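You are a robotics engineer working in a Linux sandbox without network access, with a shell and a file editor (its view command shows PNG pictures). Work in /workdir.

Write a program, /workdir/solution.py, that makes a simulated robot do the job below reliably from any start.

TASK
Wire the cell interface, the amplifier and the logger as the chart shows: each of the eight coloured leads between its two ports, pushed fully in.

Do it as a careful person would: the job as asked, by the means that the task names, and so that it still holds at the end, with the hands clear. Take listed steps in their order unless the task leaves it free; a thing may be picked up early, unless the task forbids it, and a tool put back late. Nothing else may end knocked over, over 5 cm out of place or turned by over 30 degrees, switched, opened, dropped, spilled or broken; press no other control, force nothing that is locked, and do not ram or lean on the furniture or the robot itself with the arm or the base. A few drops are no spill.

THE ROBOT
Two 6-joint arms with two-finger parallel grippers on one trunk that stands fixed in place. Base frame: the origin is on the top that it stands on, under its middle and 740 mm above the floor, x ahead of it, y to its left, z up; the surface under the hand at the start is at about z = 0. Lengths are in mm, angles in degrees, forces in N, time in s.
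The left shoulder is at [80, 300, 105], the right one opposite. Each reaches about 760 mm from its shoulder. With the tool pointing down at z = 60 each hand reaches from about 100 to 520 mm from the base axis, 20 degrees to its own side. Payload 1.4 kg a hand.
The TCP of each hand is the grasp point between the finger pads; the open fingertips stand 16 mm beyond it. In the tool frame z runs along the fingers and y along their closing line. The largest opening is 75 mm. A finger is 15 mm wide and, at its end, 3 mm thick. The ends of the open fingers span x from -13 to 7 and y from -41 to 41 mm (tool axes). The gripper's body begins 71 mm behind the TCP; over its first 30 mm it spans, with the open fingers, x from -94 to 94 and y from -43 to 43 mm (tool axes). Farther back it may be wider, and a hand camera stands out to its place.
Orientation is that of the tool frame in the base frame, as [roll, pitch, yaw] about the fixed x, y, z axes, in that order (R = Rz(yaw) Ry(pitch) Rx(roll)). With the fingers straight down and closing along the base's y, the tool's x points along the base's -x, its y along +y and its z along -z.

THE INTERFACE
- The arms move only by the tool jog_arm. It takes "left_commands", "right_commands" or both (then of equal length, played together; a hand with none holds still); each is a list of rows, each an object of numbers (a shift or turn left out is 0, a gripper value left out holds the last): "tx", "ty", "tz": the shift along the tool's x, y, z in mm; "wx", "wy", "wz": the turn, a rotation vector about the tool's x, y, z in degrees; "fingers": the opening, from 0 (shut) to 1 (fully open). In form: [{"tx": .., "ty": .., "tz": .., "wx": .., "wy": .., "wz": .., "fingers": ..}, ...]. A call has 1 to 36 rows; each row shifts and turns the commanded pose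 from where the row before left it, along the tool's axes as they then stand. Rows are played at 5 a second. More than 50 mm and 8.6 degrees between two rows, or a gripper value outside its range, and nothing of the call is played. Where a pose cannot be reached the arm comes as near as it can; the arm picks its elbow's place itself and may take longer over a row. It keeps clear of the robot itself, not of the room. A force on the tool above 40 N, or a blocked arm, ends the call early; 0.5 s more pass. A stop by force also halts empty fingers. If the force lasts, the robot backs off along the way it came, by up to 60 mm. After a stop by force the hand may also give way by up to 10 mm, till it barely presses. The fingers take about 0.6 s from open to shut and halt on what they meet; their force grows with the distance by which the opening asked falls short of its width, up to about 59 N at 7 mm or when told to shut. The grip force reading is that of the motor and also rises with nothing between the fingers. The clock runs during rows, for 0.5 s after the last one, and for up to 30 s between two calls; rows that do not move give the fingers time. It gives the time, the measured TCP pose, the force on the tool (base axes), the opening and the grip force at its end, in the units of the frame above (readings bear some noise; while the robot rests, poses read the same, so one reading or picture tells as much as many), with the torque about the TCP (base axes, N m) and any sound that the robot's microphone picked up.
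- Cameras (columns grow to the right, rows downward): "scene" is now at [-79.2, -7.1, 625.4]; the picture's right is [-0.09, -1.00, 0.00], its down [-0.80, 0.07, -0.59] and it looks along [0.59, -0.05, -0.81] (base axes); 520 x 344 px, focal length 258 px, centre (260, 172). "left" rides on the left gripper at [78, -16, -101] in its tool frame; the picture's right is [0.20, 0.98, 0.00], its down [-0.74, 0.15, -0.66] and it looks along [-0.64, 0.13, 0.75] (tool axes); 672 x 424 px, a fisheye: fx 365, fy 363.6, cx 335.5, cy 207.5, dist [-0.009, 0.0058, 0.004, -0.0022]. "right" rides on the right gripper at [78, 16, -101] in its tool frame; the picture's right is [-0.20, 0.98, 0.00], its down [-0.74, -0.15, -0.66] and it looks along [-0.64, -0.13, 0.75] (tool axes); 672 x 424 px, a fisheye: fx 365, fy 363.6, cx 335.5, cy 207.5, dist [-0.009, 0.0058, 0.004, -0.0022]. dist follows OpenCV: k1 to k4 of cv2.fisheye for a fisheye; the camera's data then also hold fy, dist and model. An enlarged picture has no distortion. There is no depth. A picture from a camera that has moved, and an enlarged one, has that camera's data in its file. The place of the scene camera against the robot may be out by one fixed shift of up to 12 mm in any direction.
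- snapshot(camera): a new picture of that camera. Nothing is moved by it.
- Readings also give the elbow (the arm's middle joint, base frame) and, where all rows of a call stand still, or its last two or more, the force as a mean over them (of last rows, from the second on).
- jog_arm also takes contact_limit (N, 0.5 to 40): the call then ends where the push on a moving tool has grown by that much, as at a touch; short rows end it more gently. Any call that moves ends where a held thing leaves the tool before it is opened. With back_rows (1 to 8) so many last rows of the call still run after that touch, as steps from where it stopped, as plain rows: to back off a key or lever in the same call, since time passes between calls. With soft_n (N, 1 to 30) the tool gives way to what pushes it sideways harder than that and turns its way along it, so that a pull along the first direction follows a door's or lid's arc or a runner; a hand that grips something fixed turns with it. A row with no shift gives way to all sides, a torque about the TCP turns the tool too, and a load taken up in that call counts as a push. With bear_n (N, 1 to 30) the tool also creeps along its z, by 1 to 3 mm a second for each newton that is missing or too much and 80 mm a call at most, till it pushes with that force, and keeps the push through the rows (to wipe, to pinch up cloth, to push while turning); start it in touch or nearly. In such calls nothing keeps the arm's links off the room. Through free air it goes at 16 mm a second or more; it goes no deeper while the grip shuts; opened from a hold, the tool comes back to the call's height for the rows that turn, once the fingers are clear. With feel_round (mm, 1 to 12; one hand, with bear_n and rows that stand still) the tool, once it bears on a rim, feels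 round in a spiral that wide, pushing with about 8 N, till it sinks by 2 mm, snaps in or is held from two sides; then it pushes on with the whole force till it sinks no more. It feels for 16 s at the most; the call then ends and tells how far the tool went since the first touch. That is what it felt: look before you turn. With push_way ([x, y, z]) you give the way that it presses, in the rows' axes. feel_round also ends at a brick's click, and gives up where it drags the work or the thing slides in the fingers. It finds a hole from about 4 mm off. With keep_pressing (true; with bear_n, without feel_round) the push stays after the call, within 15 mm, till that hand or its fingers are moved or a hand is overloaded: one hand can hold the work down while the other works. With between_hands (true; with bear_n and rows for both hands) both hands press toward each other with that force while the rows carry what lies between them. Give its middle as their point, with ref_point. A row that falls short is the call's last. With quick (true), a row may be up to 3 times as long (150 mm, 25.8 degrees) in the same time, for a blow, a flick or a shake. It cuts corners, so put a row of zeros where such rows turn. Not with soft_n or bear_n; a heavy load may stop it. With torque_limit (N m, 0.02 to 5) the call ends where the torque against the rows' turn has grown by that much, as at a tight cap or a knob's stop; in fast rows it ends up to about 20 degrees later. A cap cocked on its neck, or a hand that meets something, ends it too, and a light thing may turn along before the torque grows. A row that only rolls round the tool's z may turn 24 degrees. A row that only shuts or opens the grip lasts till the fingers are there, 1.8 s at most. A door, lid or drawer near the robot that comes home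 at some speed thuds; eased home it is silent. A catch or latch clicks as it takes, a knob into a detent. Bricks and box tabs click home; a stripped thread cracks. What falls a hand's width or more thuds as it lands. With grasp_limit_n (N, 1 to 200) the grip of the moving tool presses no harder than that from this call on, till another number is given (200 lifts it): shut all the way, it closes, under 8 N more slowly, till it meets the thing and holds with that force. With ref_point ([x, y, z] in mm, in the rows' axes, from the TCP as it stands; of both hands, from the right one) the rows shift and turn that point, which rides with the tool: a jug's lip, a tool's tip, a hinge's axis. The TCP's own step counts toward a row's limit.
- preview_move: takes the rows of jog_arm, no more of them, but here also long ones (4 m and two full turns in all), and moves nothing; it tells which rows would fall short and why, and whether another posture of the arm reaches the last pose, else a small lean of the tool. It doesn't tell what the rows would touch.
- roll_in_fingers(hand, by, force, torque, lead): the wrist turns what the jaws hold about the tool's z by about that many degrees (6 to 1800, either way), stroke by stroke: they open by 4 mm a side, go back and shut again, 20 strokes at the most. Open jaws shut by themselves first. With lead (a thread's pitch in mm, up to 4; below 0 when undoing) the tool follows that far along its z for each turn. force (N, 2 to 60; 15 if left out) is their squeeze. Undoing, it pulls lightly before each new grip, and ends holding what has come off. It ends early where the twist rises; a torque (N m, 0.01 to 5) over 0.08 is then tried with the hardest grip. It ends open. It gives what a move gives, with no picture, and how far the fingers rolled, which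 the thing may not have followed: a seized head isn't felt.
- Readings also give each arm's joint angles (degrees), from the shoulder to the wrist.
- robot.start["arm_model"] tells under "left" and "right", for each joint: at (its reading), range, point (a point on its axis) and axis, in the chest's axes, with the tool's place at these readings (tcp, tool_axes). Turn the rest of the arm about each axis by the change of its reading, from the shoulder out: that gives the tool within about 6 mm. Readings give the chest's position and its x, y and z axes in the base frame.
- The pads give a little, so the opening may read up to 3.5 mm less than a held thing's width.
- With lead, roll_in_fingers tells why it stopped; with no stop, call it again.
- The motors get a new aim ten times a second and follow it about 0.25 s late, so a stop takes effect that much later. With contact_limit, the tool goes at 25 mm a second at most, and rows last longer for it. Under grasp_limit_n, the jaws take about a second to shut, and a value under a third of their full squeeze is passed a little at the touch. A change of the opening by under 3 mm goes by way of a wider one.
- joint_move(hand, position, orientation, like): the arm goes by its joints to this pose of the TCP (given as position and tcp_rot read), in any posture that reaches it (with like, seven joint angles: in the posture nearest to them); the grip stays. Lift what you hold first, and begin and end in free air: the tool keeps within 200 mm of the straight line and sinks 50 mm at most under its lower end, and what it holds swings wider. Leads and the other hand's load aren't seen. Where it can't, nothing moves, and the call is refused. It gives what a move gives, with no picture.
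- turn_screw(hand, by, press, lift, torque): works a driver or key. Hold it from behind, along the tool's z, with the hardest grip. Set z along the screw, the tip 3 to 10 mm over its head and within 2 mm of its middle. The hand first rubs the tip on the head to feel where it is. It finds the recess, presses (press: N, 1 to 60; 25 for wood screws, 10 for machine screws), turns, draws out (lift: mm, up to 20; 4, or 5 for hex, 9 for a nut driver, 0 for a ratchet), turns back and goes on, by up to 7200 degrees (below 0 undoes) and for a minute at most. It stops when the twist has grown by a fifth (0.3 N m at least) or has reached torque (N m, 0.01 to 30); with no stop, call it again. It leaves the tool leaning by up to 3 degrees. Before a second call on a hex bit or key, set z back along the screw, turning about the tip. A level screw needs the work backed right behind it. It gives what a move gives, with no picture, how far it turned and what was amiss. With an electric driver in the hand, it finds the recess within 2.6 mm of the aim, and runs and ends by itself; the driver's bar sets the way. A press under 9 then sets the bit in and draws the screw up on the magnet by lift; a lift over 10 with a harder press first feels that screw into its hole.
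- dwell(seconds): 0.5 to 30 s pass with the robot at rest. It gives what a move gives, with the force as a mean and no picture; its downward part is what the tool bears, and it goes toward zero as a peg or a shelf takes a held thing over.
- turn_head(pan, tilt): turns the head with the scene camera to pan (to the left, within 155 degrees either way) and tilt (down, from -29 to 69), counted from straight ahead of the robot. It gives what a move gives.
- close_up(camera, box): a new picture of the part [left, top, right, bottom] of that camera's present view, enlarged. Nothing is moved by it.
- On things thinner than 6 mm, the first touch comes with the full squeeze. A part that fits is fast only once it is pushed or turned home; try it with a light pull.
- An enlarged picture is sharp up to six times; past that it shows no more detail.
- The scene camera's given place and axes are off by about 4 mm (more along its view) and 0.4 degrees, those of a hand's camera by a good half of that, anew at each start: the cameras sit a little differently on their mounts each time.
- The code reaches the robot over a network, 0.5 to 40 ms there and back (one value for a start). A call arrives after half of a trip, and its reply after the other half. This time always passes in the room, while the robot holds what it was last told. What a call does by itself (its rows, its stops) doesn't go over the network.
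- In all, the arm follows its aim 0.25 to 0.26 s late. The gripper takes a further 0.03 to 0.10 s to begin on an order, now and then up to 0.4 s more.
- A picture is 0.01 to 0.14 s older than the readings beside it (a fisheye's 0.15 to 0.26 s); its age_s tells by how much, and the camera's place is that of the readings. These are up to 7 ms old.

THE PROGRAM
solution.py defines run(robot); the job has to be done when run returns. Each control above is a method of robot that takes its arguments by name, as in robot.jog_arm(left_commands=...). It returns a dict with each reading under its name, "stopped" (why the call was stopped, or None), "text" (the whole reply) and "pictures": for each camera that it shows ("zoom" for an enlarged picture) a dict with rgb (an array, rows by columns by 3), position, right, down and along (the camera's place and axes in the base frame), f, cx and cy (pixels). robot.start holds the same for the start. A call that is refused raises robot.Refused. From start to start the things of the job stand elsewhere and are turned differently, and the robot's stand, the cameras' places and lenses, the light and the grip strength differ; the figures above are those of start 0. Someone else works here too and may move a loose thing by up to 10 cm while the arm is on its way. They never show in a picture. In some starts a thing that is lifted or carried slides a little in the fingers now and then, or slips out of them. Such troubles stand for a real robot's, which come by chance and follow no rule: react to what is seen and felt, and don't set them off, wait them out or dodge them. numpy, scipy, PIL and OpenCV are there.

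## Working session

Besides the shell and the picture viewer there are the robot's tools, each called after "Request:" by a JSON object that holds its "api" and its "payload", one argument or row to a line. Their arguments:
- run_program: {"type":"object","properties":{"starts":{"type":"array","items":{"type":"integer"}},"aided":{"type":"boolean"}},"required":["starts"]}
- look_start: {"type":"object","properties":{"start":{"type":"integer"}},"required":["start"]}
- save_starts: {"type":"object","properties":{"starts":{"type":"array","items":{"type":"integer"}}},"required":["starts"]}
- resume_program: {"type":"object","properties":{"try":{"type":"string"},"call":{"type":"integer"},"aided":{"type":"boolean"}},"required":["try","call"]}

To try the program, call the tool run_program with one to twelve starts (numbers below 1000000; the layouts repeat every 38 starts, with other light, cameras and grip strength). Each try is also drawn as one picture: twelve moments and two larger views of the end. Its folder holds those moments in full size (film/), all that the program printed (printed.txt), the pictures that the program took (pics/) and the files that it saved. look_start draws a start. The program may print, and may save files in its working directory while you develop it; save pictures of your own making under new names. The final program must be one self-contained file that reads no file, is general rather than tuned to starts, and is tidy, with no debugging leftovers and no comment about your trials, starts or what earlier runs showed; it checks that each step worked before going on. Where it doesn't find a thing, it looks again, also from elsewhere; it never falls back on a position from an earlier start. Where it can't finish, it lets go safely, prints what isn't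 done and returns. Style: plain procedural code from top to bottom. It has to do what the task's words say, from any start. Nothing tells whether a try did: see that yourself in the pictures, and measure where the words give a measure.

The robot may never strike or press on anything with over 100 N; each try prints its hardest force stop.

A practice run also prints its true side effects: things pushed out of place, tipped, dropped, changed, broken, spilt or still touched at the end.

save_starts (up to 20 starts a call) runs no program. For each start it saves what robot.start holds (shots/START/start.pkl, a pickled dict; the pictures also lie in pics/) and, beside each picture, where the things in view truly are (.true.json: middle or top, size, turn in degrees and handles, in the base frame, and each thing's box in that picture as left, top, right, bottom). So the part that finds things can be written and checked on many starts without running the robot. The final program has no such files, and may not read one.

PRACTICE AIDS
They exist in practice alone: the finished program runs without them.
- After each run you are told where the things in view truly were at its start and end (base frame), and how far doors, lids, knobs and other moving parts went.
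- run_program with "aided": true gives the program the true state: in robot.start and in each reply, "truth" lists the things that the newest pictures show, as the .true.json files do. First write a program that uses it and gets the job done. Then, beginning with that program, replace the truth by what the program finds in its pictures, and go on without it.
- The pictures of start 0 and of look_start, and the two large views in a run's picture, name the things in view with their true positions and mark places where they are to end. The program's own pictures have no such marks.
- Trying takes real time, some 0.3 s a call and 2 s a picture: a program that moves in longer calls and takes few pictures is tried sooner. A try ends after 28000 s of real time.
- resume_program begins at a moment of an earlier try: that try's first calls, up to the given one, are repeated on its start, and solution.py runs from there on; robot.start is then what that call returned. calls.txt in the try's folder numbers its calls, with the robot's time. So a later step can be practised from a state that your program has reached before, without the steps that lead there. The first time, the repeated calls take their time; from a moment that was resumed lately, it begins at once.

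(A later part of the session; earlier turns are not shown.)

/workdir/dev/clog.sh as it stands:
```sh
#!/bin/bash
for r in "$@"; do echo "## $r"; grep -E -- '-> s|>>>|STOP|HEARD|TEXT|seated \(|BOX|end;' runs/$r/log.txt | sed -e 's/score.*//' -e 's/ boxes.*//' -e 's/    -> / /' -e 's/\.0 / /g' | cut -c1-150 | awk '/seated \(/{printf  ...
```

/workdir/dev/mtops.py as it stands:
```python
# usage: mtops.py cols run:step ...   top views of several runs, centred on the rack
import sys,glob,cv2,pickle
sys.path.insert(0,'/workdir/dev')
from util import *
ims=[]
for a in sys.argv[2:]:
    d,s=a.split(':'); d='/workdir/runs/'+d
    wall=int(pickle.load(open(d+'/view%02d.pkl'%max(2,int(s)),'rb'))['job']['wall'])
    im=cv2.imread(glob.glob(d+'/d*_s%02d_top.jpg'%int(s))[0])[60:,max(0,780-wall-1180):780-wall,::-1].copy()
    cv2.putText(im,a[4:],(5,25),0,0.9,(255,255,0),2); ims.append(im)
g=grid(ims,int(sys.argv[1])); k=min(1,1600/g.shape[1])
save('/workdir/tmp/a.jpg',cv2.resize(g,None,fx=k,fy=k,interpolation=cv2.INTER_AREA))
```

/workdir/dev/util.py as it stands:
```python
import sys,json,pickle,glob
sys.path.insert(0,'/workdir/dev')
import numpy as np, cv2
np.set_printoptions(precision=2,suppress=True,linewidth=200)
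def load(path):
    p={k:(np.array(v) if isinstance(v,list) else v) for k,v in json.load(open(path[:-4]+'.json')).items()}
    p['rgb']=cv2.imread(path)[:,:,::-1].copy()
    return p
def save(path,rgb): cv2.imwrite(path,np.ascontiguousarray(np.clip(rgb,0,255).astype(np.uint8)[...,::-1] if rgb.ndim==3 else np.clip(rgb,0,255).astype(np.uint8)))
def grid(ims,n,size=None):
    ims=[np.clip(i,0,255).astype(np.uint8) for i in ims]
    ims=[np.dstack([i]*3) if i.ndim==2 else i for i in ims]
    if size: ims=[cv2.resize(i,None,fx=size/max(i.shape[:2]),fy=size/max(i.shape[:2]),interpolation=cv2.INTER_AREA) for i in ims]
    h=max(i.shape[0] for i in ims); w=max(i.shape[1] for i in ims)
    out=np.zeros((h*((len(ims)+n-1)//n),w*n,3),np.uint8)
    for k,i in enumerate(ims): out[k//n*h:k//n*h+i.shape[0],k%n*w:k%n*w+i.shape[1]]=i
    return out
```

Request:
{"api": "run_program", "payload": {
  "starts": [39,40,14,16,17,18,20,21,23,24,25,27]
}}

```text
start 39: the program ran to its end; ended at 1049 s after 739 calls; force stops 0; side effects: none; picture: runs/036_start39/film.png
truly, at the start (base frame, mm): yellow lead middle [171.0, 125.0, 3.0]; yellow plug middle [201.0, 305.0, 7.0], turned -86.0 degrees; yellow plug middle [139.0, -55.0, 7.0], turned -121.0 degrees; purple lead middle [243.0, 215.0, 3.0]; purple plug middle [251.0, 397.0, 7.0], turned -78.0 degrees; purple plug middle [234.0, 33.0, 7.0], turned -114.0 degrees; white lead middle [295.0, 202.0, 3.0]; white plug middle [308.0, 385.0, 7.0], turned -73.0 degrees; white plug middle [280.0, 21.0, 7.0], turned -110.0 degrees; red lead middle [386.0, 156.0, 3.0]; red plug middle [450.0, 328.0, 7.0], turned -62.0 degrees; red plug middle [364.0, -27.0, 7.0], turned -135.0 degrees; green lead middle [263.0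, -362.0, 7.0]; green plug middle [231.0, -182.0, 7.0], turned -76.0 degrees; green plug middle [319.0, -536.0, 7.0], turned -79.0 degrees; black lead middle [260.0, -245.0, 3.0]
truly, at the end (base frame, mm): yellow lead middle [324.0, 41.0, 38.0]; yellow plug middle [398.0, -83.0, 42.0], turned 9.0 degrees; yellow plug middle [399.0, 171.0, 42.0], turned -67.0 degrees; purple lead middle [315.0, -20.0, 25.0]; purple plug middle [399.0, -115.0, 42.0], turned 9.0 degrees; purple plug middle [399.0, 75.0, 42.0], turned 148.0 degrees; white lead middle [297.0, -229.0, 21.0]; white plug middle [398.0, -179.0, 42.0], turned 61.0 degrees; white plug middle [398.0, -273.0, 42.0], turned -165.0 degrees; red lead middle [322.0, 112.0, 26.0]; red plug middle [399.0, -19.0, 42.0], turned 81.0 degrees; red plug middle [398.0, 235.0, 42.0], turned -104.0 degrees; green lead middle [313.0, 41.0, 22.0]; green plug middle [398.0, -51.0, 42.0], turned 10.0 degrees; green plug middle [399.0, 139.0, 42.0], turned -130.0 degrees; black lead middle [308.0, -259.0, 19.0]
all eight leads are fully in

start 40: the program ran to its end; ended at 1005 s after 718 calls; force stops 0; side effects: none; picture: runs/036_start40/film.png
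truly, at the start (base frame, mm): yellow lead middle [141.0, -14.0, 3.0]; yellow plug middle [108.0, 165.0, 7.0], turned -65.0 degrees; yellow plug middle [173.0, -194.0, 7.0], turned -101.0 degrees; purple lead middle [184.0, 83.0, 3.0]; purple plug middle [163.0, 264.0, 7.0], turned -70.0 degrees; purple plug middle [202.0, -99.0, 7.0], turned -105.0 degrees; white lead middle [359.0, 159.0, 3.0]; white plug middle [407.0, 335.0, 7.0], turned -84.0 degrees; white plug middle [310.0, -17.0, 7.0], turned -121.0 degrees; red lead middle [236.0, 82.0, 3.0]; red plug middle [234.0, 264.0, 7.0], turned -73.0 degrees; red plug middle [236.0, -100.0, 7.0], turned -109.0 degrees; green lead middle [191.0, -359.0, 3.0]; green plug middle [218.0, -178.0, 7.0], turned -78.0 degrees; green plug middle [163.0, -539.0, 7.0], turned -114.0 degrees; black lead middle [293.0, -450.0, 3.0]
truly, at the end (base frame, mm): yellow lead middle [322.0, -57.0, 40.0]; yellow plug middle [399.0, -183.0, 42.0], turned 109.0 degrees; yellow plug middle [399.0, 71.0, 42.0], turned -107.0 degrees; purple lead middle [311.0, -119.0, 27.0]; purple plug middle [399.0, -215.0, 42.0], turned 104.0 degrees; purple plug middle [399.0, -25.0, 42.0], turned -108.0 degrees; white lead middle [307.0, -327.0, 21.0]; white plug middle [398.0, -373.0, 42.0], turned 22.0 degrees; white plug middle [398.0, -279.0, 42.0], turned -161.0 degrees; red lead middle [322.0, 9.0, 32.0]; red plug middle [399.0, 135.0, 42.0], turned -115.0 degrees; red plug middle [399.0, -119.0, 42.0], turned -113.0 degrees; green lead middle [315.0, -48.0, 22.0]; green plug middle [399.0, -151.0, 42.0], turned 90.0 degrees; green plug middle [399.0, 39.0, 42.0], turned -114.0 degrees; black lead middle [308.0, -359.0, 20.0]
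all eight leads are fully in

start 14: the program ran to its end; ended at 1022 s after 729 calls; force stops 0; side effects: none; picture: runs/036_start14/film.png
truly, at the start (base frame, mm): yellow lead middle [186.0, 216.0, 8.0]; yellow plug middle [187.0, 31.0, 7.0], turned -85.0 degrees; purple lead middle [158.0, 141.0, 3.0]; purple plug middle [187.0, 321.0, 7.0], turned -118.0 degrees; purple plug middle [127.0, -39.0, 7.0], turned -118.0 degrees; white lead middle [325.0, 187.0, 3.0]; white plug middle [381.0, 363.0, 7.0], turned -92.0 degrees; white plug middle [285.0, 7.0, 7.0], turned 151.0 degrees; red lead middle [342.0, 185.0, 4.0]; red plug middle [334.0, 367.0, 7.0], turned -63.0 degrees; red plug middle [353.0, 5.0, 7.0], turned 180.0 degrees; green lead middle [231.0, -357.0, 3.0]; green plug middle [186.0, -181.0, 7.0], turned -50.0 degrees; green plug middle [296.0, -529.0, 7.0], turned -111.0 degrees; black lead middle [363.0, -362.0, 3.0]; black plug middle [378.0, -180.0, 7.0], turned -75.0 degrees
truly, at the end (base frame, mm): yellow lead middle [330.0, 37.0, 36.0]; yellow plug middle [399.0, -83.0, 42.0], turned 132.0 degrees; yellow plug middle [399.0, 171.0, 42.0], turned -106.0 degrees; purple lead middle [311.0, -21.0, 24.0]; purple plug middle [399.0, -115.0, 42.0], turned 18.0 degrees; purple plug middle [399.0, 75.0, 42.0], turned -9.0 degrees; white lead middle [299.0, -222.0, 26.0]; white plug middle [385.0, -275.0, 42.0], turned -10.0 degrees; white plug middle [399.0, -179.0, 42.0], turned -111.0 degrees; red lead middle [330.0, 105.0, 23.0]; red plug middle [399.0, -19.0, 42.0], turned -43.0 degrees; red plug middle [399.0, 235.0, 42.0], turned 117.0 degrees; green lead middle [315.0, 37.0, 20.0]; green plug middle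 [398.0, -51.0, 42.0], turned -34.0 degrees; green plug middle [399.0, 139.0, 42.0], turned 179.0 degrees; black lead middle [290.0, -255.0, 21.0]
all eight leads are fully in

start 16: the program ran to its end; ended at 1097 s after 748 calls; force stops 0; side effects: none; picture: runs/036_start16/film.png
truly, at the start (base frame, mm): yellow lead middle [156.0, 191.0, 3.0]; yellow plug middle [213.0, 364.0, 7.0], turned -94.0 degrees; yellow plug middle [97.0, 18.0, 7.0], turned -130.0 degrees; purple lead middle [262.0, 275.0, 3.0]; purple plug middle [257.0, 457.0, 7.0], turned -74.0 degrees; purple plug middle [265.0, 93.0, 7.0], turned -110.0 degrees; white lead middle [378.0, 235.0, 3.0]; white plug middle [377.0, 417.0, 7.0], turned -69.0 degrees; white plug middle [377.0, 52.0, 7.0], turned -105.0 degrees; red lead middle [343.0, 229.0, 3.0]; red plug middle [347.0, 411.0, 7.0], turned -74.0 degrees; red plug middle [337.0, 46.0, 7.0], turned -111.0 degrees; green lead middle [165.0, -182.0, 3.0]; green plug middle [150.0, 0.0, 7.0], turned -65.0 degrees; black lead middle [255.0, -239.0, 3.0]; black plug middle [252.0, -57.0, 7.0], turned -68.0 degrees
truly, at the end (base frame, mm): yellow lead middle [323.0, 98.0, 42.0]; yellow plug middle [399.0, -33.0, 42.0], turned 87.0 degrees; yellow plug middle [386.0, 230.0, 42.0], turned -68.0 degrees; purple lead middle [307.0, 30.0, 23.0]; purple plug middle [399.0, -65.0, 42.0], turned 81.0 degrees; purple plug middle [386.0, 134.0, 42.0], turned -122.0 degrees; white lead middle [303.0, -178.0, 22.0]; white plug middle [399.0, -129.0, 42.0], turned 90.0 degrees; white plug middle [398.0, -223.0, 42.0], turned 90.0 degrees; red lead middle [331.0, 163.0, 25.0]; red plug middle [399.0, 31.0, 42.0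], turned -87.0 degrees; red plug middle [386.0, 294.0, 42.0], turned 97.0 degrees; green lead middle [248.0, -80.0, 13.0]; green plug middle [398.0, -1.0, 42.0], turned 13.0 degrees; green plug middle [166.0, -232.0, 7.0], turned -147.0 degrees; black lead middle [298.0, -214.0, 22.0]
green lead: there is no room for the hand
green lead: there is no room for the hand
green lead: there is no room for the hand
parking the right arm: the right arm cannot get there: it found no way there; nothing moved
parking the right arm: the right arm cannot get there: it found no way there; nothing moved
parking the right arm: the right arm cannot get there: it found no way there; nothing moved
parking the right arm: the right arm cannot get there: it found no way there; nothing moved
stopped: the right arm cannot be parked
not done, or not seen to be fully in: green

start 17: the program ran to its end; ended at 1057 s after 757 calls; force stops 0; side effects: none; picture: runs/036_start17/film.png
truly, at the start (base frame, mm): yellow lead middle [151.0, 83.0, 4.0]; yellow plug middle [187.0, 260.0, 7.0], turned -92.0 degrees; yellow plug middle [113.0, -96.0, 7.0], turned 173.0 degrees; purple lead middle [189.0, 182.0, 3.0]; purple plug middle [245.0, 355.0, 7.0], turned -93.0 degrees; purple plug middle [130.0, 10.0, 7.0], turned -129.0 degrees; white lead middle [345.0, 279.0, 3.0]; white plug middle [377.0, 459.0, 7.0], turned -79.0 degrees; white plug middle [312.0, 100.0, 7.0], turned -116.0 degrees; red lead middle [363.0, 204.0, 3.0]; red plug middle [429.0, 372.0, 7.0], turned -84.0 degrees; red plug middle [335.0, 19.0, 7.0], turned -158.0 degrees; green lead middle [206.0, -192.0, 3.0]; green plug middle [203.0, -12.0, 7.0], turned -74.0 degrees; green plug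 middle [242.0, -367.0, 7.0], turned -85.0 degrees; black lead middle [239.0, -205.0, 4.0]
truly, at the end (base frame, mm): yellow lead middle [316.0, 38.0, 35.0]; yellow plug middle [399.0, -83.0, 42.0], turned -150.0 degrees; yellow plug middle [384.0, 172.0, 42.0], turned -155.0 degrees; purple lead middle [316.0, -39.0, 27.0]; purple plug middle [394.0, 77.0, 42.0], turned 62.0 degrees; purple plug middle [399.0, -115.0, 42.0], turned -116.0 degrees; white lead middle [299.0, -225.0, 20.0]; white plug middle [381.0, -279.0, 42.0], turned -39.0 degrees; white plug middle [399.0, -179.0, 42.0], turned 166.0 degrees; red lead middle [334.0, 106.0, 25.0]; red plug middle [378.0, 236.0, 42.0], turned 74.0 degrees; red plug middle [399.0, -19.0, 42.0], turned -99.0 degrees; green lead middle [311.0, 41.0, 20.0]; green plug middle [398.0, -51.0, 42.0], turned -15.0 degrees; green plug middle [388.0, 140.0, 42.0], turned -101.0 degrees; black lead middle [299.0, -257.0, 19.0]
all eight leads are fully in

start 18: the program ran to its end; ended at 1138 s after 798 calls; force stops 0; side effects: sc amp tipped; sc amp was pushed out of place; picture: runs/036_start18/film.png
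truly, at the start (base frame, mm): yellow lead middle [137.0, 27.0, 3.0]; yellow plug middle [153.0, 209.0, 7.0], turned -81.0 degrees; yellow plug middle [120.0, -154.0, 7.0], turned -117.0 degrees; purple lead middle [251.0, 93.0, 3.0]; purple plug middle [253.0, 276.0, 7.0], turned -77.0 degrees; purple plug middle [248.0, -89.0, 7.0], turned -112.0 degrees; white lead middle [192.0, 4.0, 3.0]; white plug middle [191.0, 187.0, 7.0], turned -69.0 degrees; white plug middle [191.0, -178.0, 7.0], turned -105.0 degrees; red lead middle [374.0, 84.0, 3.0]; red plug middle [426.0, 259.0, 7.0], turned -62.0 degrees; red plug middle [368.0, -102.0, 7.0], turned -141.0 degrees; green lead middle [233.0, -405.0, 3.0]; green plug middle [231.0, -222.0, 7.0], turned -68.0 degrees; green plug middle [232.0, -587.0, 7.0], turned -105.0 degrees; black lead middle [336.0, -474.0, 3.0]
truly, at the end (base frame, mm): yellow lead middle [196.0, 210.0, 19.0]; yellow plug middle [213.0, 270.0, 9.0], turned 47.0 degrees; yellow plug middle [341.0, 169.0, 42.0], turned -44.0 degrees; purple lead middle [290.0, 46.0, 126.0]; purple plug middle [339.0, -85.0, 113.0], turned 109.0 degrees; purple plug middle [313.0, 78.0, 42.0], turned -102.0 degrees; white lead middle [289.0, -224.0, 92.0]; white plug middle [282.0, -117.0, 113.0], turned 119.0 degrees; white plug middle [397.0, -358.0, 42.0], turned 7.0 degrees; red lead middle [342.0, 112.0, 84.0]; red plug middle [422.0, -38.0, 113.0], turned 29.0 degrees; red plug middle [360.0, 230.0, 42.0], turned 67.0 degrees; green lead middle [306.0, 71.0, 115.0]; green plug middle [332.0, 139.0, 42.0], turned 55.0 degrees; green plug middle [395.0, -54.0, 113.0], turned -61.0 degrees; black lead middle [284.0, -248.0, 86.0]
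yellow lead: the pin does not find the hole
stopped: a box is no longer found
not done, or not seen to be fully in: yellow

start 20: the program ran to its end; ended at 1028 s after 747 calls; force stops 0; side effects: none; picture: runs/036_start20/film.png
truly, at the start (base frame, mm): yellow lead middle [157.0, 172.0, 3.0]; yellow plug middle [135.0, -9.0, 7.0], turned -118.0 degrees; purple lead middle [261.0, 235.0, 3.0]; purple plug middle [261.0, 418.0, 7.0], turned -76.0 degrees; purple plug middle [260.0, 53.0, 7.0], turned -112.0 degrees; white lead middle [297.0, 236.0, 3.0]; white plug middle [294.0, 418.0, 7.0], turned -68.0 degrees; white plug middle [298.0, 53.0, 7.0], turned -105.0 degrees; red lead middle [359.0, 213.0, 3.0]; red plug middle [374.0, 395.0, 7.0], turned -78.0 degrees; red plug middle [341.0, 31.0, 7.0], turned -115.0 degrees; green lead middle [195.0, -208.0, 3.0]; green plug middle [185.0, -25.0, 7.0], turned -66.0 degrees; green plug middle [203.0, -390.0, 7.0], turned -102.0 degrees; black lead middle [241.0, -243.0, 3.0]; black plug middle [227.0, -60.0, 7.0], turned -65.0 degrees
truly, at the end (base frame, mm): yellow lead middle [313.0, 38.0, 39.0]; yellow plug middle [398.0, -83.0, 42.0], turned 34.0 degrees; yellow plug middle [378.0, 173.0, 42.0], turned -154.0 degrees; purple lead middle [315.0, -39.0, 21.0]; purple plug middle [384.0, 77.0, 42.0], turned 82.0 degrees; purple plug middle [398.0, -115.0, 42.0], turned -101.0 degrees; white lead middle [297.0, -230.0, 23.0]; white plug middle [398.0, -179.0, 42.0], turned 3.0 degrees; white plug middle [399.0, -273.0, 42.0], turned 176.0 degrees; red lead middle [315.0, 107.0, 19.0]; red plug middle [375.0, 237.0, 42.0], turned -67.0 degrees; red plug middle [398.0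, -19.0, 42.0], turned -157.0 degrees; green lead middle [307.0, 41.0, 21.0]; green plug middle [399.0, -51.0, 42.0], turned -30.0 degrees; green plug middle [380.0, 141.0, 42.0], turned -107.0 degrees; black lead middle [298.0, -260.0, 22.0]
all eight leads are fully in

start 21: the program ran to its end; ended at 1034 s after 734 calls; force stops 0; side effects: none; picture: runs/036_start21/film.png
truly, at the start (base frame, mm): yellow lead middle [209.0, 165.0, 3.0]; yellow plug middle [190.0, 347.0, 7.0], turned -76.0 degrees; yellow plug middle [226.0, -17.0, 7.0], turned -103.0 degrees; purple lead middle [255.0, 214.0, 3.0]; purple plug middle [244.0, 399.0, 7.0], turned 174.0 degrees; purple plug middle [261.0, 30.0, 7.0], turned 142.0 degrees; white lead middle [243.0, 210.0, 5.0]; white plug middle [295.0, 383.0, 7.0], turned -164.0 degrees; white plug middle [180.0, 40.0, 7.0], turned -111.0 degrees; red lead middle [341.0, 184.0, 3.0]; red plug middle [335.0, 366.0, 7.0], turned -71.0 degrees; red plug middle [344.0, 2.0, 7.0], turned -108.0 degrees; green lead middle [190.0, -218.0, 3.0]; green plug middle [162.0, -37.0, 7.0], turned -59.0 degrees; green plug middle [217.0, -398.0, 7.0], turned -98.0 degrees; black lead middle [260.0, -327.0, 4.0]
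truly, at the end (base frame, mm): yellow lead middle [322.0, 41.0, 31.0]; yellow plug middle [384.0, 172.0, 42.0], turned 81.0 degrees; yellow plug middle [398.0, -83.0, 42.0], turned -115.0 degrees; purple lead middle [301.0, -22.0, 21.0]; purple plug middle [383.0, 76.0, 42.0], turned 28.0 degrees; purple plug middle [398.0, -115.0, 42.0], turned 166.0 degrees; white lead middle [298.0, -218.0, 22.0]; white plug middle [398.0, -179.0, 42.0], turned 17.0 degrees; white plug middle [396.0, -276.0, 42.0], turned -172.0 degrees; red lead middle [326.0, 110.0, 24.0]; red plug middle [385.0, 236.0, 42.0], turned 81.0 degrees; red plug middle [399.0, -19.0, 42.0], turned 90.0 degrees; green lead middle [300.0, 41.0, 25.0]; green plug middle [384.0, 140.0, 42.0], turned -137.0 degrees; green plug middle [398.0, -51.0, 42.0], turned -140.0 degrees; black lead middle [292.0, -244.0, 21.0]
all eight leads are fully in

start 23: the program ran to its end; ended at 1069 s after 756 calls; force stops 0; side effects: none; picture: runs/036_start23/film.png
truly, at the start (base frame, mm): yellow lead middle [186.0, 107.0, 3.0]; yellow plug middle [212.0, 290.0, 7.0], turned 107.0 degrees; yellow plug middle [168.0, -75.0, 7.0], turned 86.0 degrees; purple lead middle [242.0, 176.0, 3.0]; purple plug middle [249.0, 359.0, 7.0], turned -80.0 degrees; purple plug middle [228.0, -6.0, 7.0], turned -111.0 degrees; white lead middle [401.0, 239.0, 3.0]; white plug middle [445.0, 417.0, 7.0], turned -70.0 degrees; white plug middle [380.0, 58.0, 7.0], turned -125.0 degrees; red lead middle [327.0, 217.0, 3.0]; red plug middle [323.0, 399.0, 7.0], turned -72.0 degrees; red plug middle [328.0, 34.0, 7.0], turned -109.0 degrees; green lead middle [171.0, -169.0, 4.0]; green plug middle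 [180.0, 14.0, 7.0], turned -92.0 degrees; black lead middle [251.0, -335.0, 5.0]; black plug middle [251.0, -155.0, 7.0], turned -88.0 degrees
truly, at the end (base frame, mm): yellow lead middle [329.0, 49.0, 36.0]; yellow plug middle [399.0, 176.0, 42.0], turned 84.0 degrees; yellow plug middle [399.0, -83.0, 42.0], turned -111.0 degrees; purple lead middle [311.0, -18.0, 25.0]; purple plug middle [399.0, -115.0, 42.0], turned 111.0 degrees; purple plug middle [399.0, 80.0, 42.0], turned -108.0 degrees; white lead middle [302.0, -228.0, 25.0]; white plug middle [399.0, -273.0, 42.0], turned 33.0 degrees; white plug middle [398.0, -179.0, 42.0], turned -152.0 degrees; red lead middle [335.0, 107.0, 22.0]; red plug middle [399.0, 240.0, 42.0], turned 85.0 degrees; red plug middle [399.0, -19.0, 42.0], turned -98.0 degrees; green lead middle [313.0, 45.0, 32.0]; green plug middle [398.0, -51.0, 42.0], turned 52.0 degrees; green plug middle [399.0, 144.0, 42.0], turned -132.0 degrees; black lead middle [298.0, -261.0, 21.0]
all eight leads are fully in

start 24: the program ran to its end; ended at 1345 s after 898 calls; force stops 0; side effects: none; picture: runs/036_start24/film.png
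truly, at the start (base frame, mm): yellow lead middle [168.0, 84.0, 3.0]; yellow plug middle [220.0, 259.0, 7.0], turned -93.0 degrees; yellow plug middle [115.0, -90.0, 7.0], turned -128.0 degrees; purple lead middle [263.0, 142.0, 3.0]; purple plug middle [265.0, 324.0, 7.0], turned -77.0 degrees; purple plug middle [258.0, -41.0, 7.0], turned -112.0 degrees; white lead middle [308.0, 140.0, 3.0]; white plug middle [305.0, 323.0, 7.0], turned -68.0 degrees; white plug middle [308.0, -42.0, 7.0], turned -105.0 degrees; red lead middle [424.0, 194.0, 3.0]; red plug middle [492.0, 363.0, 7.0], turned -90.0 degrees; red plug middle [373.0, 18.0, 7.0], turned -127.0 degrees; green lead middle [193.0, -336.0, 3.0]; green plug middle [203.0, -154.0, 7.0], turned -72.0 degrees; green plug middle [181.0, -518.0, 7.0], turned -109.0 degrees; black lead middle [267.0, -348.0, 4.0]
truly, at the end (base frame, mm): yellow lead middle [321.0, -6.0, 30.0]; yellow plug middle [399.0, 121.0, 42.0], turned 55.0 degrees; yellow plug middle [399.0, -133.0, 42.0], turned -96.0 degrees; purple lead middle [313.0, -72.0, 24.0]; purple plug middle [399.0, -165.0, 42.0], turned 83.0 degrees; white lead middle [294.0, -267.0, 20.0]; white plug middle [372.0, -322.0, 42.0], turned 6.0 degrees; white plug middle [398.0, -229.0, 42.0], turned -137.0 degrees; red lead middle [338.0, 54.0, 39.0]; red plug middle [399.0, 185.0, 42.0], turned 1.0 degrees; red plug middle [399.0, -69.0, 42.0], turned 107.0 degrees; green lead middle [314.0, -7.0, 24.0]; green plug middle [399.0, -101.0, 42.0], turned 21.0 degrees; green plug middle [399.0, 89.0, 42.0], turned -157.0 degrees; black lead middle [293.0, -299.0, 21.0]; black plug middle [368.0, -353.0, 42.0], turned -37.0 degrees
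red lead: there is no room for the hand
red lead: there is no room for the hand
red lead: there is no room for the hand
all eight leads are fully in

start 25: the program ran to its end; ended at 1092 s after 767 calls; force stops 0; side effects: none; picture: runs/036_start25/film.png
truly, at the start (base frame, mm): yellow lead middle [144.0, 147.0, 3.0]; yellow plug middle [130.0, -35.0, 7.0], turned -116.0 degrees; purple lead middle [215.0, 194.0, 3.0]; purple plug middle [231.0, 372.0, 7.0], turned -84.0 degrees; purple plug middle [226.0, 18.0, 7.0], turned -103.0 degrees; white lead middle [240.0, 170.0, 4.0]; white plug middle [295.0, 345.0, 7.0], turned -156.0 degrees; white plug middle [180.0, -2.0, 7.0], turned -45.0 degrees; red lead middle [389.0, 124.0, 3.0]; red plug middle [409.0, 307.0, 7.0], turned -69.0 degrees; red plug middle [382.0, -57.0, 7.0], turned -116.0 degrees; green lead middle [192.0, -259.0, 3.0]; green plug middle [186.0, -76.0, 7.0], turned -67.0 degrees; green plug middle [197.0, -441.0, 7.0], turned -104.0 degrees; black lead middle [247.0, -293.0, 3.0]; black plug middle [238.0, -111.0, 7.0], turned -66.0 degrees
truly, at the end (base frame, mm): yellow lead middle [323.0, 42.0, 40.0]; yellow plug middle [398.0, -83.0, 42.0], turned 0.0 degrees; yellow plug middle [399.0, 171.0, 42.0], turned -91.0 degrees; purple lead middle [318.0, -22.0, 24.0]; purple plug middle [399.0, -115.0, 42.0], turned -49.0 degrees; white lead middle [290.0, -223.0, 22.0]; white plug middle [399.0, -179.0, 42.0], turned 57.0 degrees; white plug middle [384.0, -275.0, 42.0], turned 165.0 degrees; red lead middle [322.0, 104.0, 31.0]; red plug middle [399.0, 235.0, 42.0], turned 83.0 degrees; red plug middle [399.0, -19.0, 42.0], turned -106.0 degrees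; green lead middle [314.0, 45.0, 23.0]; green plug middle [399.0, -51.0, 42.0], turned 30.0 degrees; green plug middle [399.0, 139.0, 42.0], turned -124.0 degrees; black lead middle [291.0, -257.0, 22.0]; black plug middle [399.0, -211.0, 42.0], turned 57.0 degrees
all eight leads are fully in

start 27: the program ran to its end; ended at 1036 s after 757 calls; force stops 0; side effects: none; picture: runs/036_start27/film.png
truly, at the start (base frame, mm): yellow lead middle [122.0, 90.0, 3.0]; yellow plug middle [133.0, 272.0, 7.0], turned -79.0 degrees; yellow plug middle [110.0, -92.0, 7.0], turned -115.0 degrees; purple lead middle [180.0, 180.0, 3.0]; purple plug middle [176.0, -2.0, 7.0], turned -112.0 degrees; white lead middle [264.0, 190.0, 3.0]; white plug middle [276.0, 372.0, 7.0], turned -73.0 degrees; white plug middle [251.0, 8.0, 7.0], turned -109.0 degrees; red lead middle [355.0, 202.0, 3.0]; red plug middle [358.0, 384.0, 7.0], turned -74.0 degrees; red plug middle [350.0, 19.0, 7.0], turned -111.0 degrees; green lead middle [279.0, -191.0, 3.0]; green plug middle [311.0, -13.0, 7.0], turned -85.0 degrees; green plug middle [236.0, -362.0, 7.0], turned -115.0 degrees; black lead middle [238.0, -273.0, 3.0]; black plug middle [219.0, -93.0, 7.0], turned -68.0 degrees
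truly, at the end (base frame, mm): yellow lead middle [329.0, 43.0, 33.0]; yellow plug middle [398.0, -83.0, 42.0], turned 40.0 degrees; yellow plug middle [398.0, 171.0, 42.0], turned -150.0 degrees; purple lead middle [316.0, -32.0, 27.0]; purple plug middle [399.0, 75.0, 42.0], turned 59.0 degrees; purple plug middle [398.0, -115.0, 42.0], turned -141.0 degrees; white lead middle [307.0, -228.0, 21.0]; white plug middle [398.0, -273.0, 42.0], turned 26.0 degrees; white plug middle [398.0, -179.0, 42.0], turned -141.0 degrees; red lead middle [332.0, 103.0, 22.0]; red plug middle [398.0, 235.0, 42.0], turned 75.0 degrees; red plug middle [399.0, -19.0, 42.0], turned -100.0 degrees; green lead middle [321.0, 62.0, 21.0]; green plug middle [399.0, 139.0, 42.0], turned -73.0 degrees; green plug middle [398.0, -51.0, 42.0], turned 132.0 degrees; black lead middle [308.0, -259.0, 20.0]
all eight leads are fully in
```

```bash
cd /workdir; dev/clog.sh 036_start18 036_start16 | cut -c1-140; grep -n "" runs/036_start18/log.txt | tail -48 | cut -c1-190
```

```text
## 036_start18

[40 t49] s2 blue [ 350. -582.] -90 right grasp 0 42 cost 2245 port (0, 4) land 268 -276 -63 cpu 4.9 =>12.87
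[85 t114] s3 blue [ 275. -267.] -69 right grasp 0 42 cost 1 port (1, 5)  cpu 3.1 =>13.29
[122 t162] s4 black [ 338. -653.] -87 right grasp 0 42 cost 2390 port (1, 7) land 296 -536 -63 cpu 6.6 =>13.63
[161 t223] s5 black [ 286. -542.] -48 right grasp 0 42 cost 1 port (2, 1)  cpu 3.1 =>13.11
[198 t272] s6 red [410. 250.] 78 left grasp 0 4 cost 2411 MOVE to [185.4 -15.9] -105 land 270 300 75 cpu 4.0
[225 t326] s7 purple [233. -86.] -90 left grasp 0 42 cost 2838 port (0, 5) land 200 238 77 cpu 4.9 =>13.52
[263 t386] s8 purple [196. 252.] 99 right grasp 0 42 cost 1 port (1, 4)  cpu 2.8 =>13.12
[300 t441] s9 green [ 214. -584.] -90 right grasp 0 42 cost 2939 port (1, 2) land 244 54 77 cpu 5.0 =>13.35
[339 t503] s10 green [261. 108.] 75 right grasp 0 42 cost 1 port (0, 3)  cpu 2.3 =>13.62
[375 t550] s11 red [177. -11.] -93 left grasp 0 42 cost 2966 port (1, 1) land 244 86 77 cpu 5.4 =>12.95
[416 t618] s12 red [232. 107.] 87 right grasp 0 42 cost 1 port (0, 0)  cpu 2.0 =>13.65
[452 t665] s13 orange [ 158. -451.] -105 right grasp 0 42 cost 2959 port (1, 0) land 232 146 77 cpu 3.3 =>13.53
[494 t729] s14 orange [240. 140.] 72 right grasp 0 42 cost 0 port (0, 1)  cpu 1.6 =>13.63
[531 t776] s15 white [178. 180.] 84 right grasp 0 42 cost 3120 port (1, 6) land 219 -546 -77 cpu 1.0 =>12.72
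[571 t836] s16 white [ 239. -533.] -72 right grasp 0 42 cost 0 port (2, 0)  cpu 0.9 =>13.03
[608 t882] s17 yellow [ 104. -151.] -96 left grasp 0 42 cost 3396 port (0, 2) land 216 277 77 cpu 1.3 =>13.52
[646 t938] s18 yellow [228. 330.] 75 left grasp 0 42 cost 1243 MOVE to [ 295.2 -216.7] -56  cpu 1.0
[672 t977] s19 yellow [ 284. -210.] -75 right grasp 12 42 cost 1494 port (1, 3)  cpu 2.2
[744 t1090] >>> yellow lead: the pin does not find the hole
[745 t1090] HEARD pop
[760 t1111] BOX MOVED 0 [  0.7  87.9  -0.   -0.   -0.  -21. ]
[760 t1111] BOX MOVED 2 [-0.5 12.   0.   0.  -0.  -7.2]
[770 t1111] BOX MOVED 2 [-3.7  2.7 -0.   0.  -0.  -0.1]
[784 t1111] BOX MOVED 0 [ 1.4 -3.3 -0.  -0.   0.   0. ]
[784 t1111] BOX MOVED 2 [ 4.6 -5.5  0.  -0.   0.  -0.4]
[798 t1111] BOX MOVED 0 [-3.9  7.1 -0.  -0.  -0.  -0. ]
[798 t1111] BOX MOVED 2 [-3.4  8.1 -0.  -0.  -0.   0.4]
[798 t1111] >>> stopped: a box is no longer found
[798 t1111] >>> not done, or not seen to be fully in: yellow
[798 t1111] end; real 1789 s, cpu 186 s
## 036_start16

[42 t52] s2 blue [ 338. -444.] -96 right grasp 0 42 cost 2229 port (1, 5) land 207 158 84 cpu 6.6 =>13.46
[83 t117] s3 blue [244. 150.] 78 right grasp 0 42 cost 59 port (0, 4)  cpu 4.0 =>13.25
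[122 t167] s4 orange [ 414. -378.] -96 right grasp 24 42 cost 2116 port (1, 0) land 301 -214 -63 cpu 4.6 =>13.43
[163 t233] s5 orange [ 296. -205.] -75 left grasp 0 42 cost 1 port (0, 1)  cpu 3.7 =>13.61
[204 t292] s6 red [338. 414.] 93 left grasp -24 42 cost 2357 port (1, 1) land 210 -146 -91 cpu 4.9 =>13.45
[244 t353] s7 red [ 290. -108.] -48 left grasp 0 42 cost 1 port (0, 0)  cpu 2.4 =>13.59
[281 t403] s8 white [368. 421.] 84 left grasp 0 4 cost 2523 MOVE to [190. 427.] 90 land 190 100 -90 cpu 3.3
[308 t454] s9 black [248. -57.] 90 right grasp 0 42 cost 2734 port (1, 7) land 310 -408 -63 cpu 3.2 =>13.62
[346 t513] s10 black [ 306. -429.] -69 right grasp 0 42 cost 1 port (2, 1)  cpu 2.7 =>13.45
[385 t563] s11 purple [260. 102.] -87 left grasp 0 42 cost 2740 port (0, 5) land 286 425 63 cpu 2.5 =>13.52
[423 t621] s12 purple [300. 418.] 69 left grasp 0 42 cost 0 port (1, 4)  cpu 1.9 =>13.41
[460 t672] s13 yellow [94. 25.] -105 left grasp 0 42 cost 3253 port (0, 2) land 266 455 70 cpu 6.1 =>13.56
[501 t736] s14 yellow [284. 508.] 66 left grasp 0 42 cost 1 port (1, 3)  cpu 1.6 =>13.47
[539 t785] s15 white [201. 471.] 99 left grasp 0 42 cost 3346 port (1, 6) land 206 127 84 cpu 2.1 =>13.04
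[579 t842] s16 white [221. 144.] 114 right grasp 0 42 cost 0 port (2, 0)  cpu 1.0 =>13.49
[619 t894] s17 green [ 182. -354.] -84 right grasp 0 42 cost 3377 MOVE to [ 190. -400.] -90 land 190 -73 90 cpu 1.7
[646 t942] s18 green [168. -60.] 81 right grasp 0 42 cost 3503 port (1, 2) land 234 -258 -77 cpu 1.2 =>12.86
[685 t998] s19 green [ 258. -266.] -102 left grasp 0 42 cost 1 port (0, 3)  cpu 0.7
[687 t1008] >>> green lead: there is no room for the hand
[699 t1019] s20 green [ 258. -266.] -102 left grasp 24 42 cost 349 port (0, 3)  cpu 0.6
[701 t1029] >>> green lead: there is no room for the hand
[713 t1040] s21 green [ 258. -266.] -102 left grasp 0 42 cost 682 port (0, 3)  cpu 0.7
[715 t1050] >>> green lead: there is no room for the hand
[727 t1059] s22 green [ 258. -266.] -102 right grasp 0 4 cost 794 MOVE to [ 173.6 -224.8] -91  cpu 0.9
[741 t1094] TEXT ["right hand out of reach, approached as far as the arm can: row 1 (row 1: the arm would meet the robot's body; short by 8 
[742 t1095] >>> parking the right arm: the right arm cannot get there: it found no way there; nothing moved
[743 t1095] TEXT ["right hand out of reach, approached as far as the arm can: row 1 (row 1: the arm would meet the robot's body; short by 11
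[744 t1096] >>> parking the right arm: the right arm cannot get there: it found no way there; nothing moved
[745 t1096] TEXT ["right hand out of reach, approached as far as the arm can: row 1 (row 1: the arm would meet the robot's body; short by 11
[746 t1096] >>> parking the right arm: the right arm cannot get there: it found no way there; nothing moved
[747 t1096] TEXT ["right hand out of reach, approached as far as the arm can: row 1 (row 1: the arm would meet the robot's body; short by 11
[748 t1097] >>> parking the right arm: the right arm cannot get there: it found no way there; nothing moved
[748 t1097] >>> stopped: the right arm cannot be parked
[748 t1097] >>> not done, or not seen to be fully in: green
[748 t1097] end; real 1489 s, cpu 172 s
301:[698 t1018]   settle <lambda> 0.5 -> 2.8
302:[700 t1019]   tip [-5.3 -1.5 -1.3] rot [-0.6  0.3 -0.5] slip [-0.1  0.1  0.  -0.1] sh 0.64 0.96
303:[701 t1020]   settle <lambda> 2.8 -> 3.0
304:[703 t1021]   tip [-5.4 -1.8 -2.2] rot [-0.1  0.4 -0.2] slip [ 0.9 -0.1 -0.2  0. ] sh 0.65 0.96
305:[704 t1022]   settle <lambda> 3.0 -> 2.4
306:[706 t1024]   tip [-5.9 -1.9 -1.8] rot [-0.1  0.4 -0.1] slip [-0.3  0.   0.   0.1] sh 0.68 0.97
307:[707 t1025]   settle <lambda> 2.4 -> 2.7
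308:[709 t1026]   tip [-5.5 -1.9 -1.8] rot [-0.1  0.2 -0.1] slip [ 0.3 -0.  -0.1 -0.2] sh 0.66 0.96
309:[710 t1026] FEEL None
310:[711 t1045]   settle <lambda> 12.4 -> 6.4
311:[712 t1045]   tip [-2.9 -0.7 -6.2] rot [-5.3 14.5  0.9] slip [-0.5 -0.  -0.1  1.5] sh 0.56 0.99
312:[713 t1048]   PRESS -10 -2  read [-16.8  -0.8  -5.7] [-0.3  1.7  0.4] F [1.7 1.3 2.1]
313:[714 t1048]   tip [-16.6  -2.1  -5.2] rot [-0.7  0.1  0.5] slip [ 0.1  0.   0.2 -1.5] sh 0.66 0.99
314:[717 t1050]   tip [-4.4 -1.2 -1.1] rot [-0.5  0.2  0.2] slip [ 0.5 -0.  -0.1  0.1] sh 0.66 0.98
315:[718 t1051]   settle <lambda> 1.3 -> 1.9
316:[720 t1052]   tip [-5.3 -1.6 -1.4] rot [-1.   0.2  0.3] slip [-0.1  0.  -0.  -0. ] sh 0.61 0.97
317:[721 t1053]   settle <lambda> 1.9 -> 2.3
318:[723 t1054]   tip [-6.1 -0.7 -1. ] rot [-0.5  0.4  0.2] slip [-0.3  0.   0.1 -0. ] sh 0.68 0.98
319:[724 t1057]   PRESS 8 3  read [ 1.4 -3.1 -3.3] [-0.6  1.4 -0. ] F [-9.4 -1.7  3.2]
320:[725 t1057]   tip [-0.4 -2.  -3. ] rot [-0.5  1.4  0.4] slip [-0.2  0.   0.1  0. ] sh 0.64 0.96
321:[726 t1060]   PRESS -10 -2  read [-16.9  -1.7  -5.2] [-0.3  1.5  0.4] F [2.4 1.9 0.1]
322:[727 t1060]   tip [-15.7  -3.9  -5.7] rot [0.1 1.5 0.1] slip [-0.  -0.1 -0.   0.1] sh 0.62 0.96
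323:[728 t1061]   settle <lambda> 1.2 -> 2.4
324:[730 t1062]   tip [-5.6 -2.2 -1.8] rot [-0.3  0.3 -0.5] slip [ 0.1  0.  -0.  -0.1] sh 0.70 0.93
325:[731 t1063]   settle <lambda> 3.0 -> 2.6
326:[733 t1064]   tip [-5.7 -2.1 -2. ] rot [-0.3  0.2 -0.2] slip [ 0.4 -0.  -0.  -0.2] sh 0.62 0.96
327:[734 t1066]   settle <lambda> 2.5 -> 2.7
328:[736 t1067]   tip [-5.9 -1.9 -1.6] rot [-0.5  0.4 -0.3] slip [-0.3  0.   0.   0.2] sh 0.67 0.96
329:[737 t1068]   settle <lambda> 2.7 -> 2.7
330:[739 t1069]   tip [-5.6 -1.9 -1.5] rot [-0.5  0.2 -0.3] slip [ 0.2 -0.  -0.  -0.2] sh 0.67 0.97
331:[740 t1069] FEEL None
332:[741 t1088]   settle <lambda> 12.0 -> 5.4
333:[742 t1088]   tip [-3.1 -1.  -6.7] rot [-4.6 12.1  0.9] slip [-0.9  0.1  0.2  0.3] sh 0.70 0.98
334:[743 t1090]   PRESS -10 -2  read [-17.5  -0.2  -5.1] [-0.2  2.   0.6] F [2.7 0.7 0. ]
335:[744 t1090]   tip [-16.1  -1.7  -5.5] rot [-0.2  2.   0.3] slip [ 0.5 -0.1 -0.1 -0.1] sh 0.66 0.95
336:[744 t1090] >>> yellow lead: the pin does not find the hole
337:[744 t1090]   bring pivot [300.2  68.2  41. ]
338:[745 t1090] HEARD pop
339:[760 t1111] BOX MOVED 0 [  0.7  87.9  -0.   -0.   -0.  -21. ]
340:[760 t1111] BOX MOVED 2 [-0.5 12.   0.   0.  -0.  -7.2]
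341:[770 t1111] BOX MOVED 2 [-3.7  2.7 -0.   0.  -0.  -0.1]
342:[784 t1111] BOX MOVED 0 [ 1.4 -3.3 -0.  -0.   0.   0. ]
343:[784 t1111] BOX MOVED 2 [ 4.6 -5.5  0.  -0.   0.  -0.4]
344:[798 t1111] BOX MOVED 0 [-3.9  7.1 -0.  -0.  -0.  -0. ]
345:[798 t1111] BOX MOVED 2 [-3.4  8.1 -0.  -0.  -0.   0.4]
346:[798 t1111] >>> stopped: a box is no longer found
347:[798 t1111] >>> not done, or not seen to be fully in: yellow
348:[798 t1111] end; real 1789 s, cpu 186 s boxes [ 355.9  228.4  -17.4  394.1  -90.6   -0.5  389.2 -357.9   -7.6]
```

View /workdir/runs/036_start18/film.png

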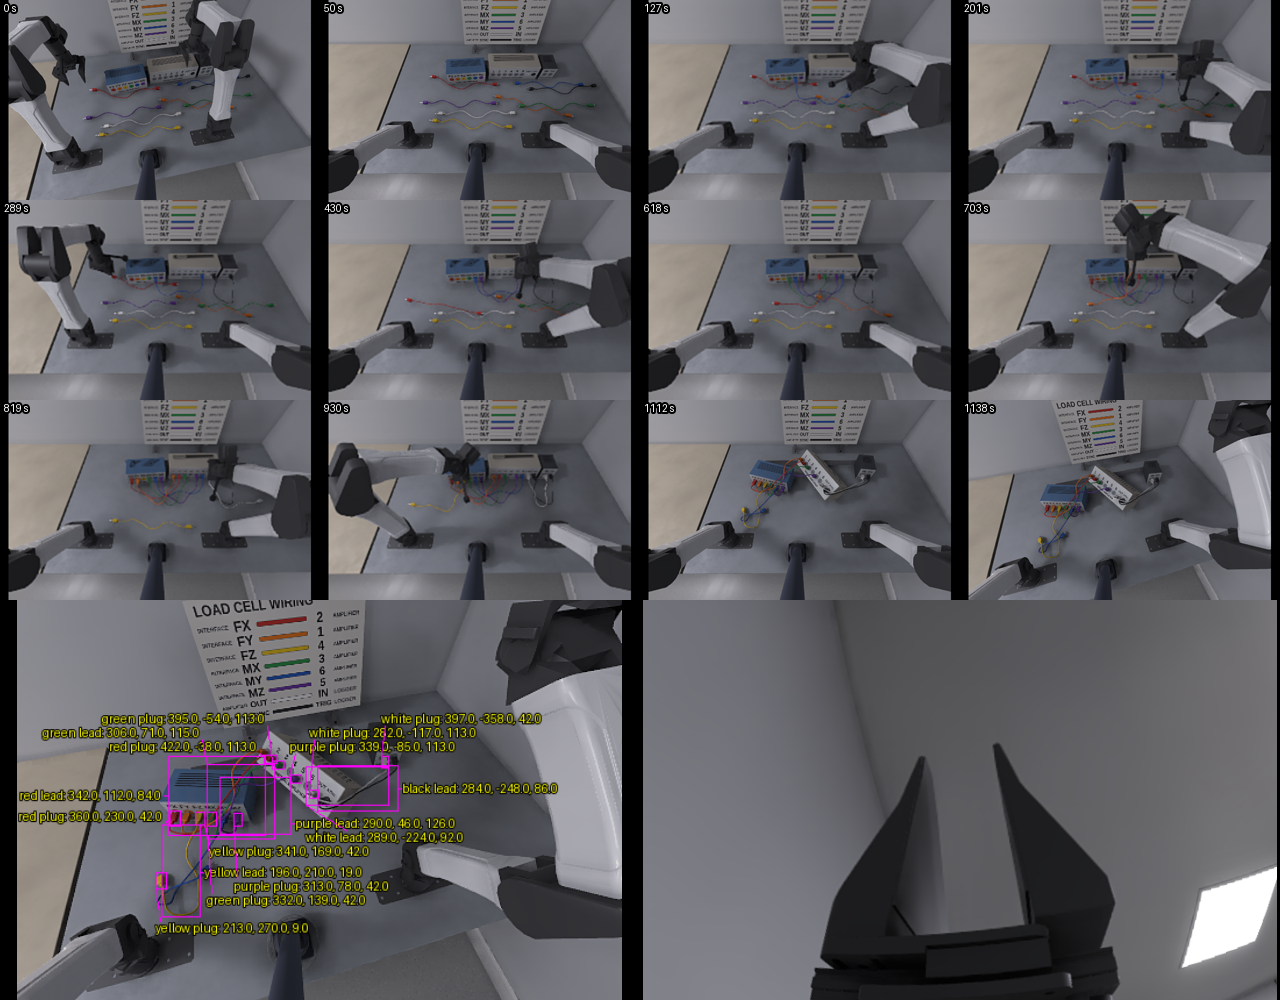

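```bash
cd /workdir && python dev/mtops.py 2 036_start18:16 036_start18:17 036_start18:18 036_start18:19; sed -n 262,300p runs/036_start18/log.txt | cut -c1-190; ls runs/036_start18/ | grep -E "s1[789].*jpg" | tr '\n' ' '
```

```text
[608 t882] == step 17 seated 14 plugs yel(139,203,84|2.19) yel(104,-151,-96|2.18)
[608 t882]    -> s17 yellow [ 104. -151.] -96 left grasp 0 42 cost 3396 port (0, 2) land 216 277 77 cpu 1.3
[610 t892]   lying off [-0.3  0.3  3.8 -0.6 -0.5 -0. ] score 0.67
[616 t899]   shut 12.6 off [ 0.9  0.1 -0.3] z 10.8
[617 t901]   bring pivot [133.8 153.3   7. ]
[621 t917]   port (0, 2) off [-0.4 -0.6 -0.3  0.2  0.2  0.3] share 1.00
[621 t917]   tip [-18.4   1.1  14.3] rot [-0.1 -0.7 -0.4] slip [ 0.  -0.1  0.8 -0.5] sh 0.68 1.00
[624 t920]   tip [-5.9 -0.5  0.7] rot [-0.   0.8 -0. ] slip [-0.6 -0.1  0.3  0.9] sh 0.61 0.99
[625 t922]   PRESS 8 3  read [ 6.5  0.7 -0.4] [-0.2  0.1  0.2] F [-5.8  0.1  1.6]
[626 t922]   tip [6.2 0.1 0.4] rot [-0.3 -0.9 -0.1] slip [ 1.   0.2 -0.3 -1. ] sh 0.61 1.00
[627 t923]   PRESS 11 7  read [ 9.4  0.6 -0.8] [ 0.1  0.1 -0.2] F [-12.    0.9   5.9]
[628 t924]   PRESS 11 10  read [11.2  0.9 -0.8] [0.1 0.3 0.1] F [-10.7  -0.7   4.5]
[629 t925]   PRESS 11 13 SNAP read [13.6  1.1 -0.8] [-0.2  0.   0.4] F [-11.9   0.1   4.8]
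[630 t926]   PRESS 13.7 13  read [14.   1.5 -1.3] [-0.   0.5  0.2] F [-16.3   1.9   8.7]
[631 t927]   PRESS 13.7 0  read [11.6 -1.2 -0.6] [-0.5  0.5 -0.3] F [-0.1 -0.9 -0.5]
[635 t932]   port (0, 2) off [-0.1  0.3 -0.7  0.2  0.6  0.1] share 1.00
[635 t932]   seated (0, 2) depth 13.52 score 0.66
[646 t938] == step 18 seated 15 plugs yel(228,330,75|2.16)
[646 t938]    -> s18 yellow [228. 330.] 75 left grasp 0 42 cost 1243 MOVE to [ 295.2 -216.7] -56  cpu 1.0
[648 t947]   lying off [-0.7  1.6  0.8  0.7 -0.4  0.8] score 0.77
[654 t955]   shut 12.6 off [-0.5 -1.4 -0.3] z 7.8
[655 t956]   bring pivot [300.2  68.2  41. ]
[672 t977] == step 19 seated 15 plugs yel(284,-210,-75|2.11)
[672 t977]    -> s19 yellow [ 284. -210.] -75 right grasp 12 42 cost 1494 port (1, 3)  cpu 2.2
[674 t988]   lying off [-1.9 -1.5  2.5  2.1 12.4  1.5] score 0.44
[680 t998]   shut 12.6 off [-0.3 -1.  -0.2] z 9.5
[681 t1000]   bring pivot [300.2  68.2  41. ]
[684 t1004]   port (1, 3) off [-0.4  0.7  0.1  0.2 -0.2 -0.1] share 0.96
[684 t1004]   tip [-18.3  -0.4  13.3] rot [-0.2 -1.   0.4] slip [ 0.5 -0.6  0.3 -1.4] sh 0.68 0.96
[685 t1006]   settle <lambda> 1.2 -> 3.9
[687 t1007]   tip [-6.7 -1.5 -0.9] rot [-0.7  0.6  0.2] slip [-0.6  0.1  0.1  0.2] sh 0.78 0.97
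[688 t1008]   settle <lambda> 2.4 -> 3.3
[690 t1009]   tip [-7.  -1.2 -1.4] rot [-0.6  0.7  0.2] slip [-0.2  0.   0.   0. ] sh 0.71 0.96
[691 t1010]   settle <lambda> 3.3 -> 3.4
[693 t1011]   tip [-7.7 -1.1 -1.8] rot [-0.9  0.8  0.3] slip [-0.9  0.1  0.1  0.2] sh 0.66 0.97
[694 t1014]   PRESS 8 3  read [ 0.3 -3.9 -3.1] [-1.1  1.4 -0.3] F [-11.2  -1.1   4.1]
[695 t1014]   tip [-0.6 -2.9 -3.1] rot [-0.8  1.3  0.3] slip [ 0.6 -0.1 -0.1 -0.2] sh 0.69 0.98
[696 t1017]   PRESS -10 -2  read [-15.9  -0.8  -4.3] [-0.1  1.5  0.7] F [2.7 0.7 0.6]
[697 t1017]   tip [-14.4  -2.8  -4.7] rot [0.  1.3 0.2] slip [-0.4 -0.   0.   0.1] sh 0.63 0.93
d0100_s17_top.jpg d0101_s17_pick.jpg d0102_s17_sight_both.jpg d0103_s17_sight_both.jpg d0104_s17_sight_both.jpg d0105_s17_inspect.jpg d0106_s18_top.jpg d0107_s18_pick.jpg d0108_s19_top.jpg d0109_s19_pick.jpg d0110_s19_sight_both.jpg d0111_s19_sight_both.jpg d0112_s19_sight_both.jpg d0113_s19_sight_both.jpg d0114_s19_sight_both.jpg d0115_s19_sight_both.jpg d0116_s19_sight_both.jpg d0117_s19_sight_both.jpg d0118_s19_sight_both.jpg d0119_s19_sight_both.jpg d0120_s19_sight_both.jpg d0121_s19_sight_both.jpg d0122_s19_sight_both.jpg d0123_s19_sight_both.jpg d0124_s19_sight_both.jpg d0125_s19_sight_both.jpg d0126_s19_sight_both.jpg d0127_s19_sight_both.jpg d0128_s19_sight_both.jpg d0129_s19_sight_both.jpg d0130_s19_sight_both.jpg d0131_s19_sight_both.jpg d0132_s19_sight_both.jpg 
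```

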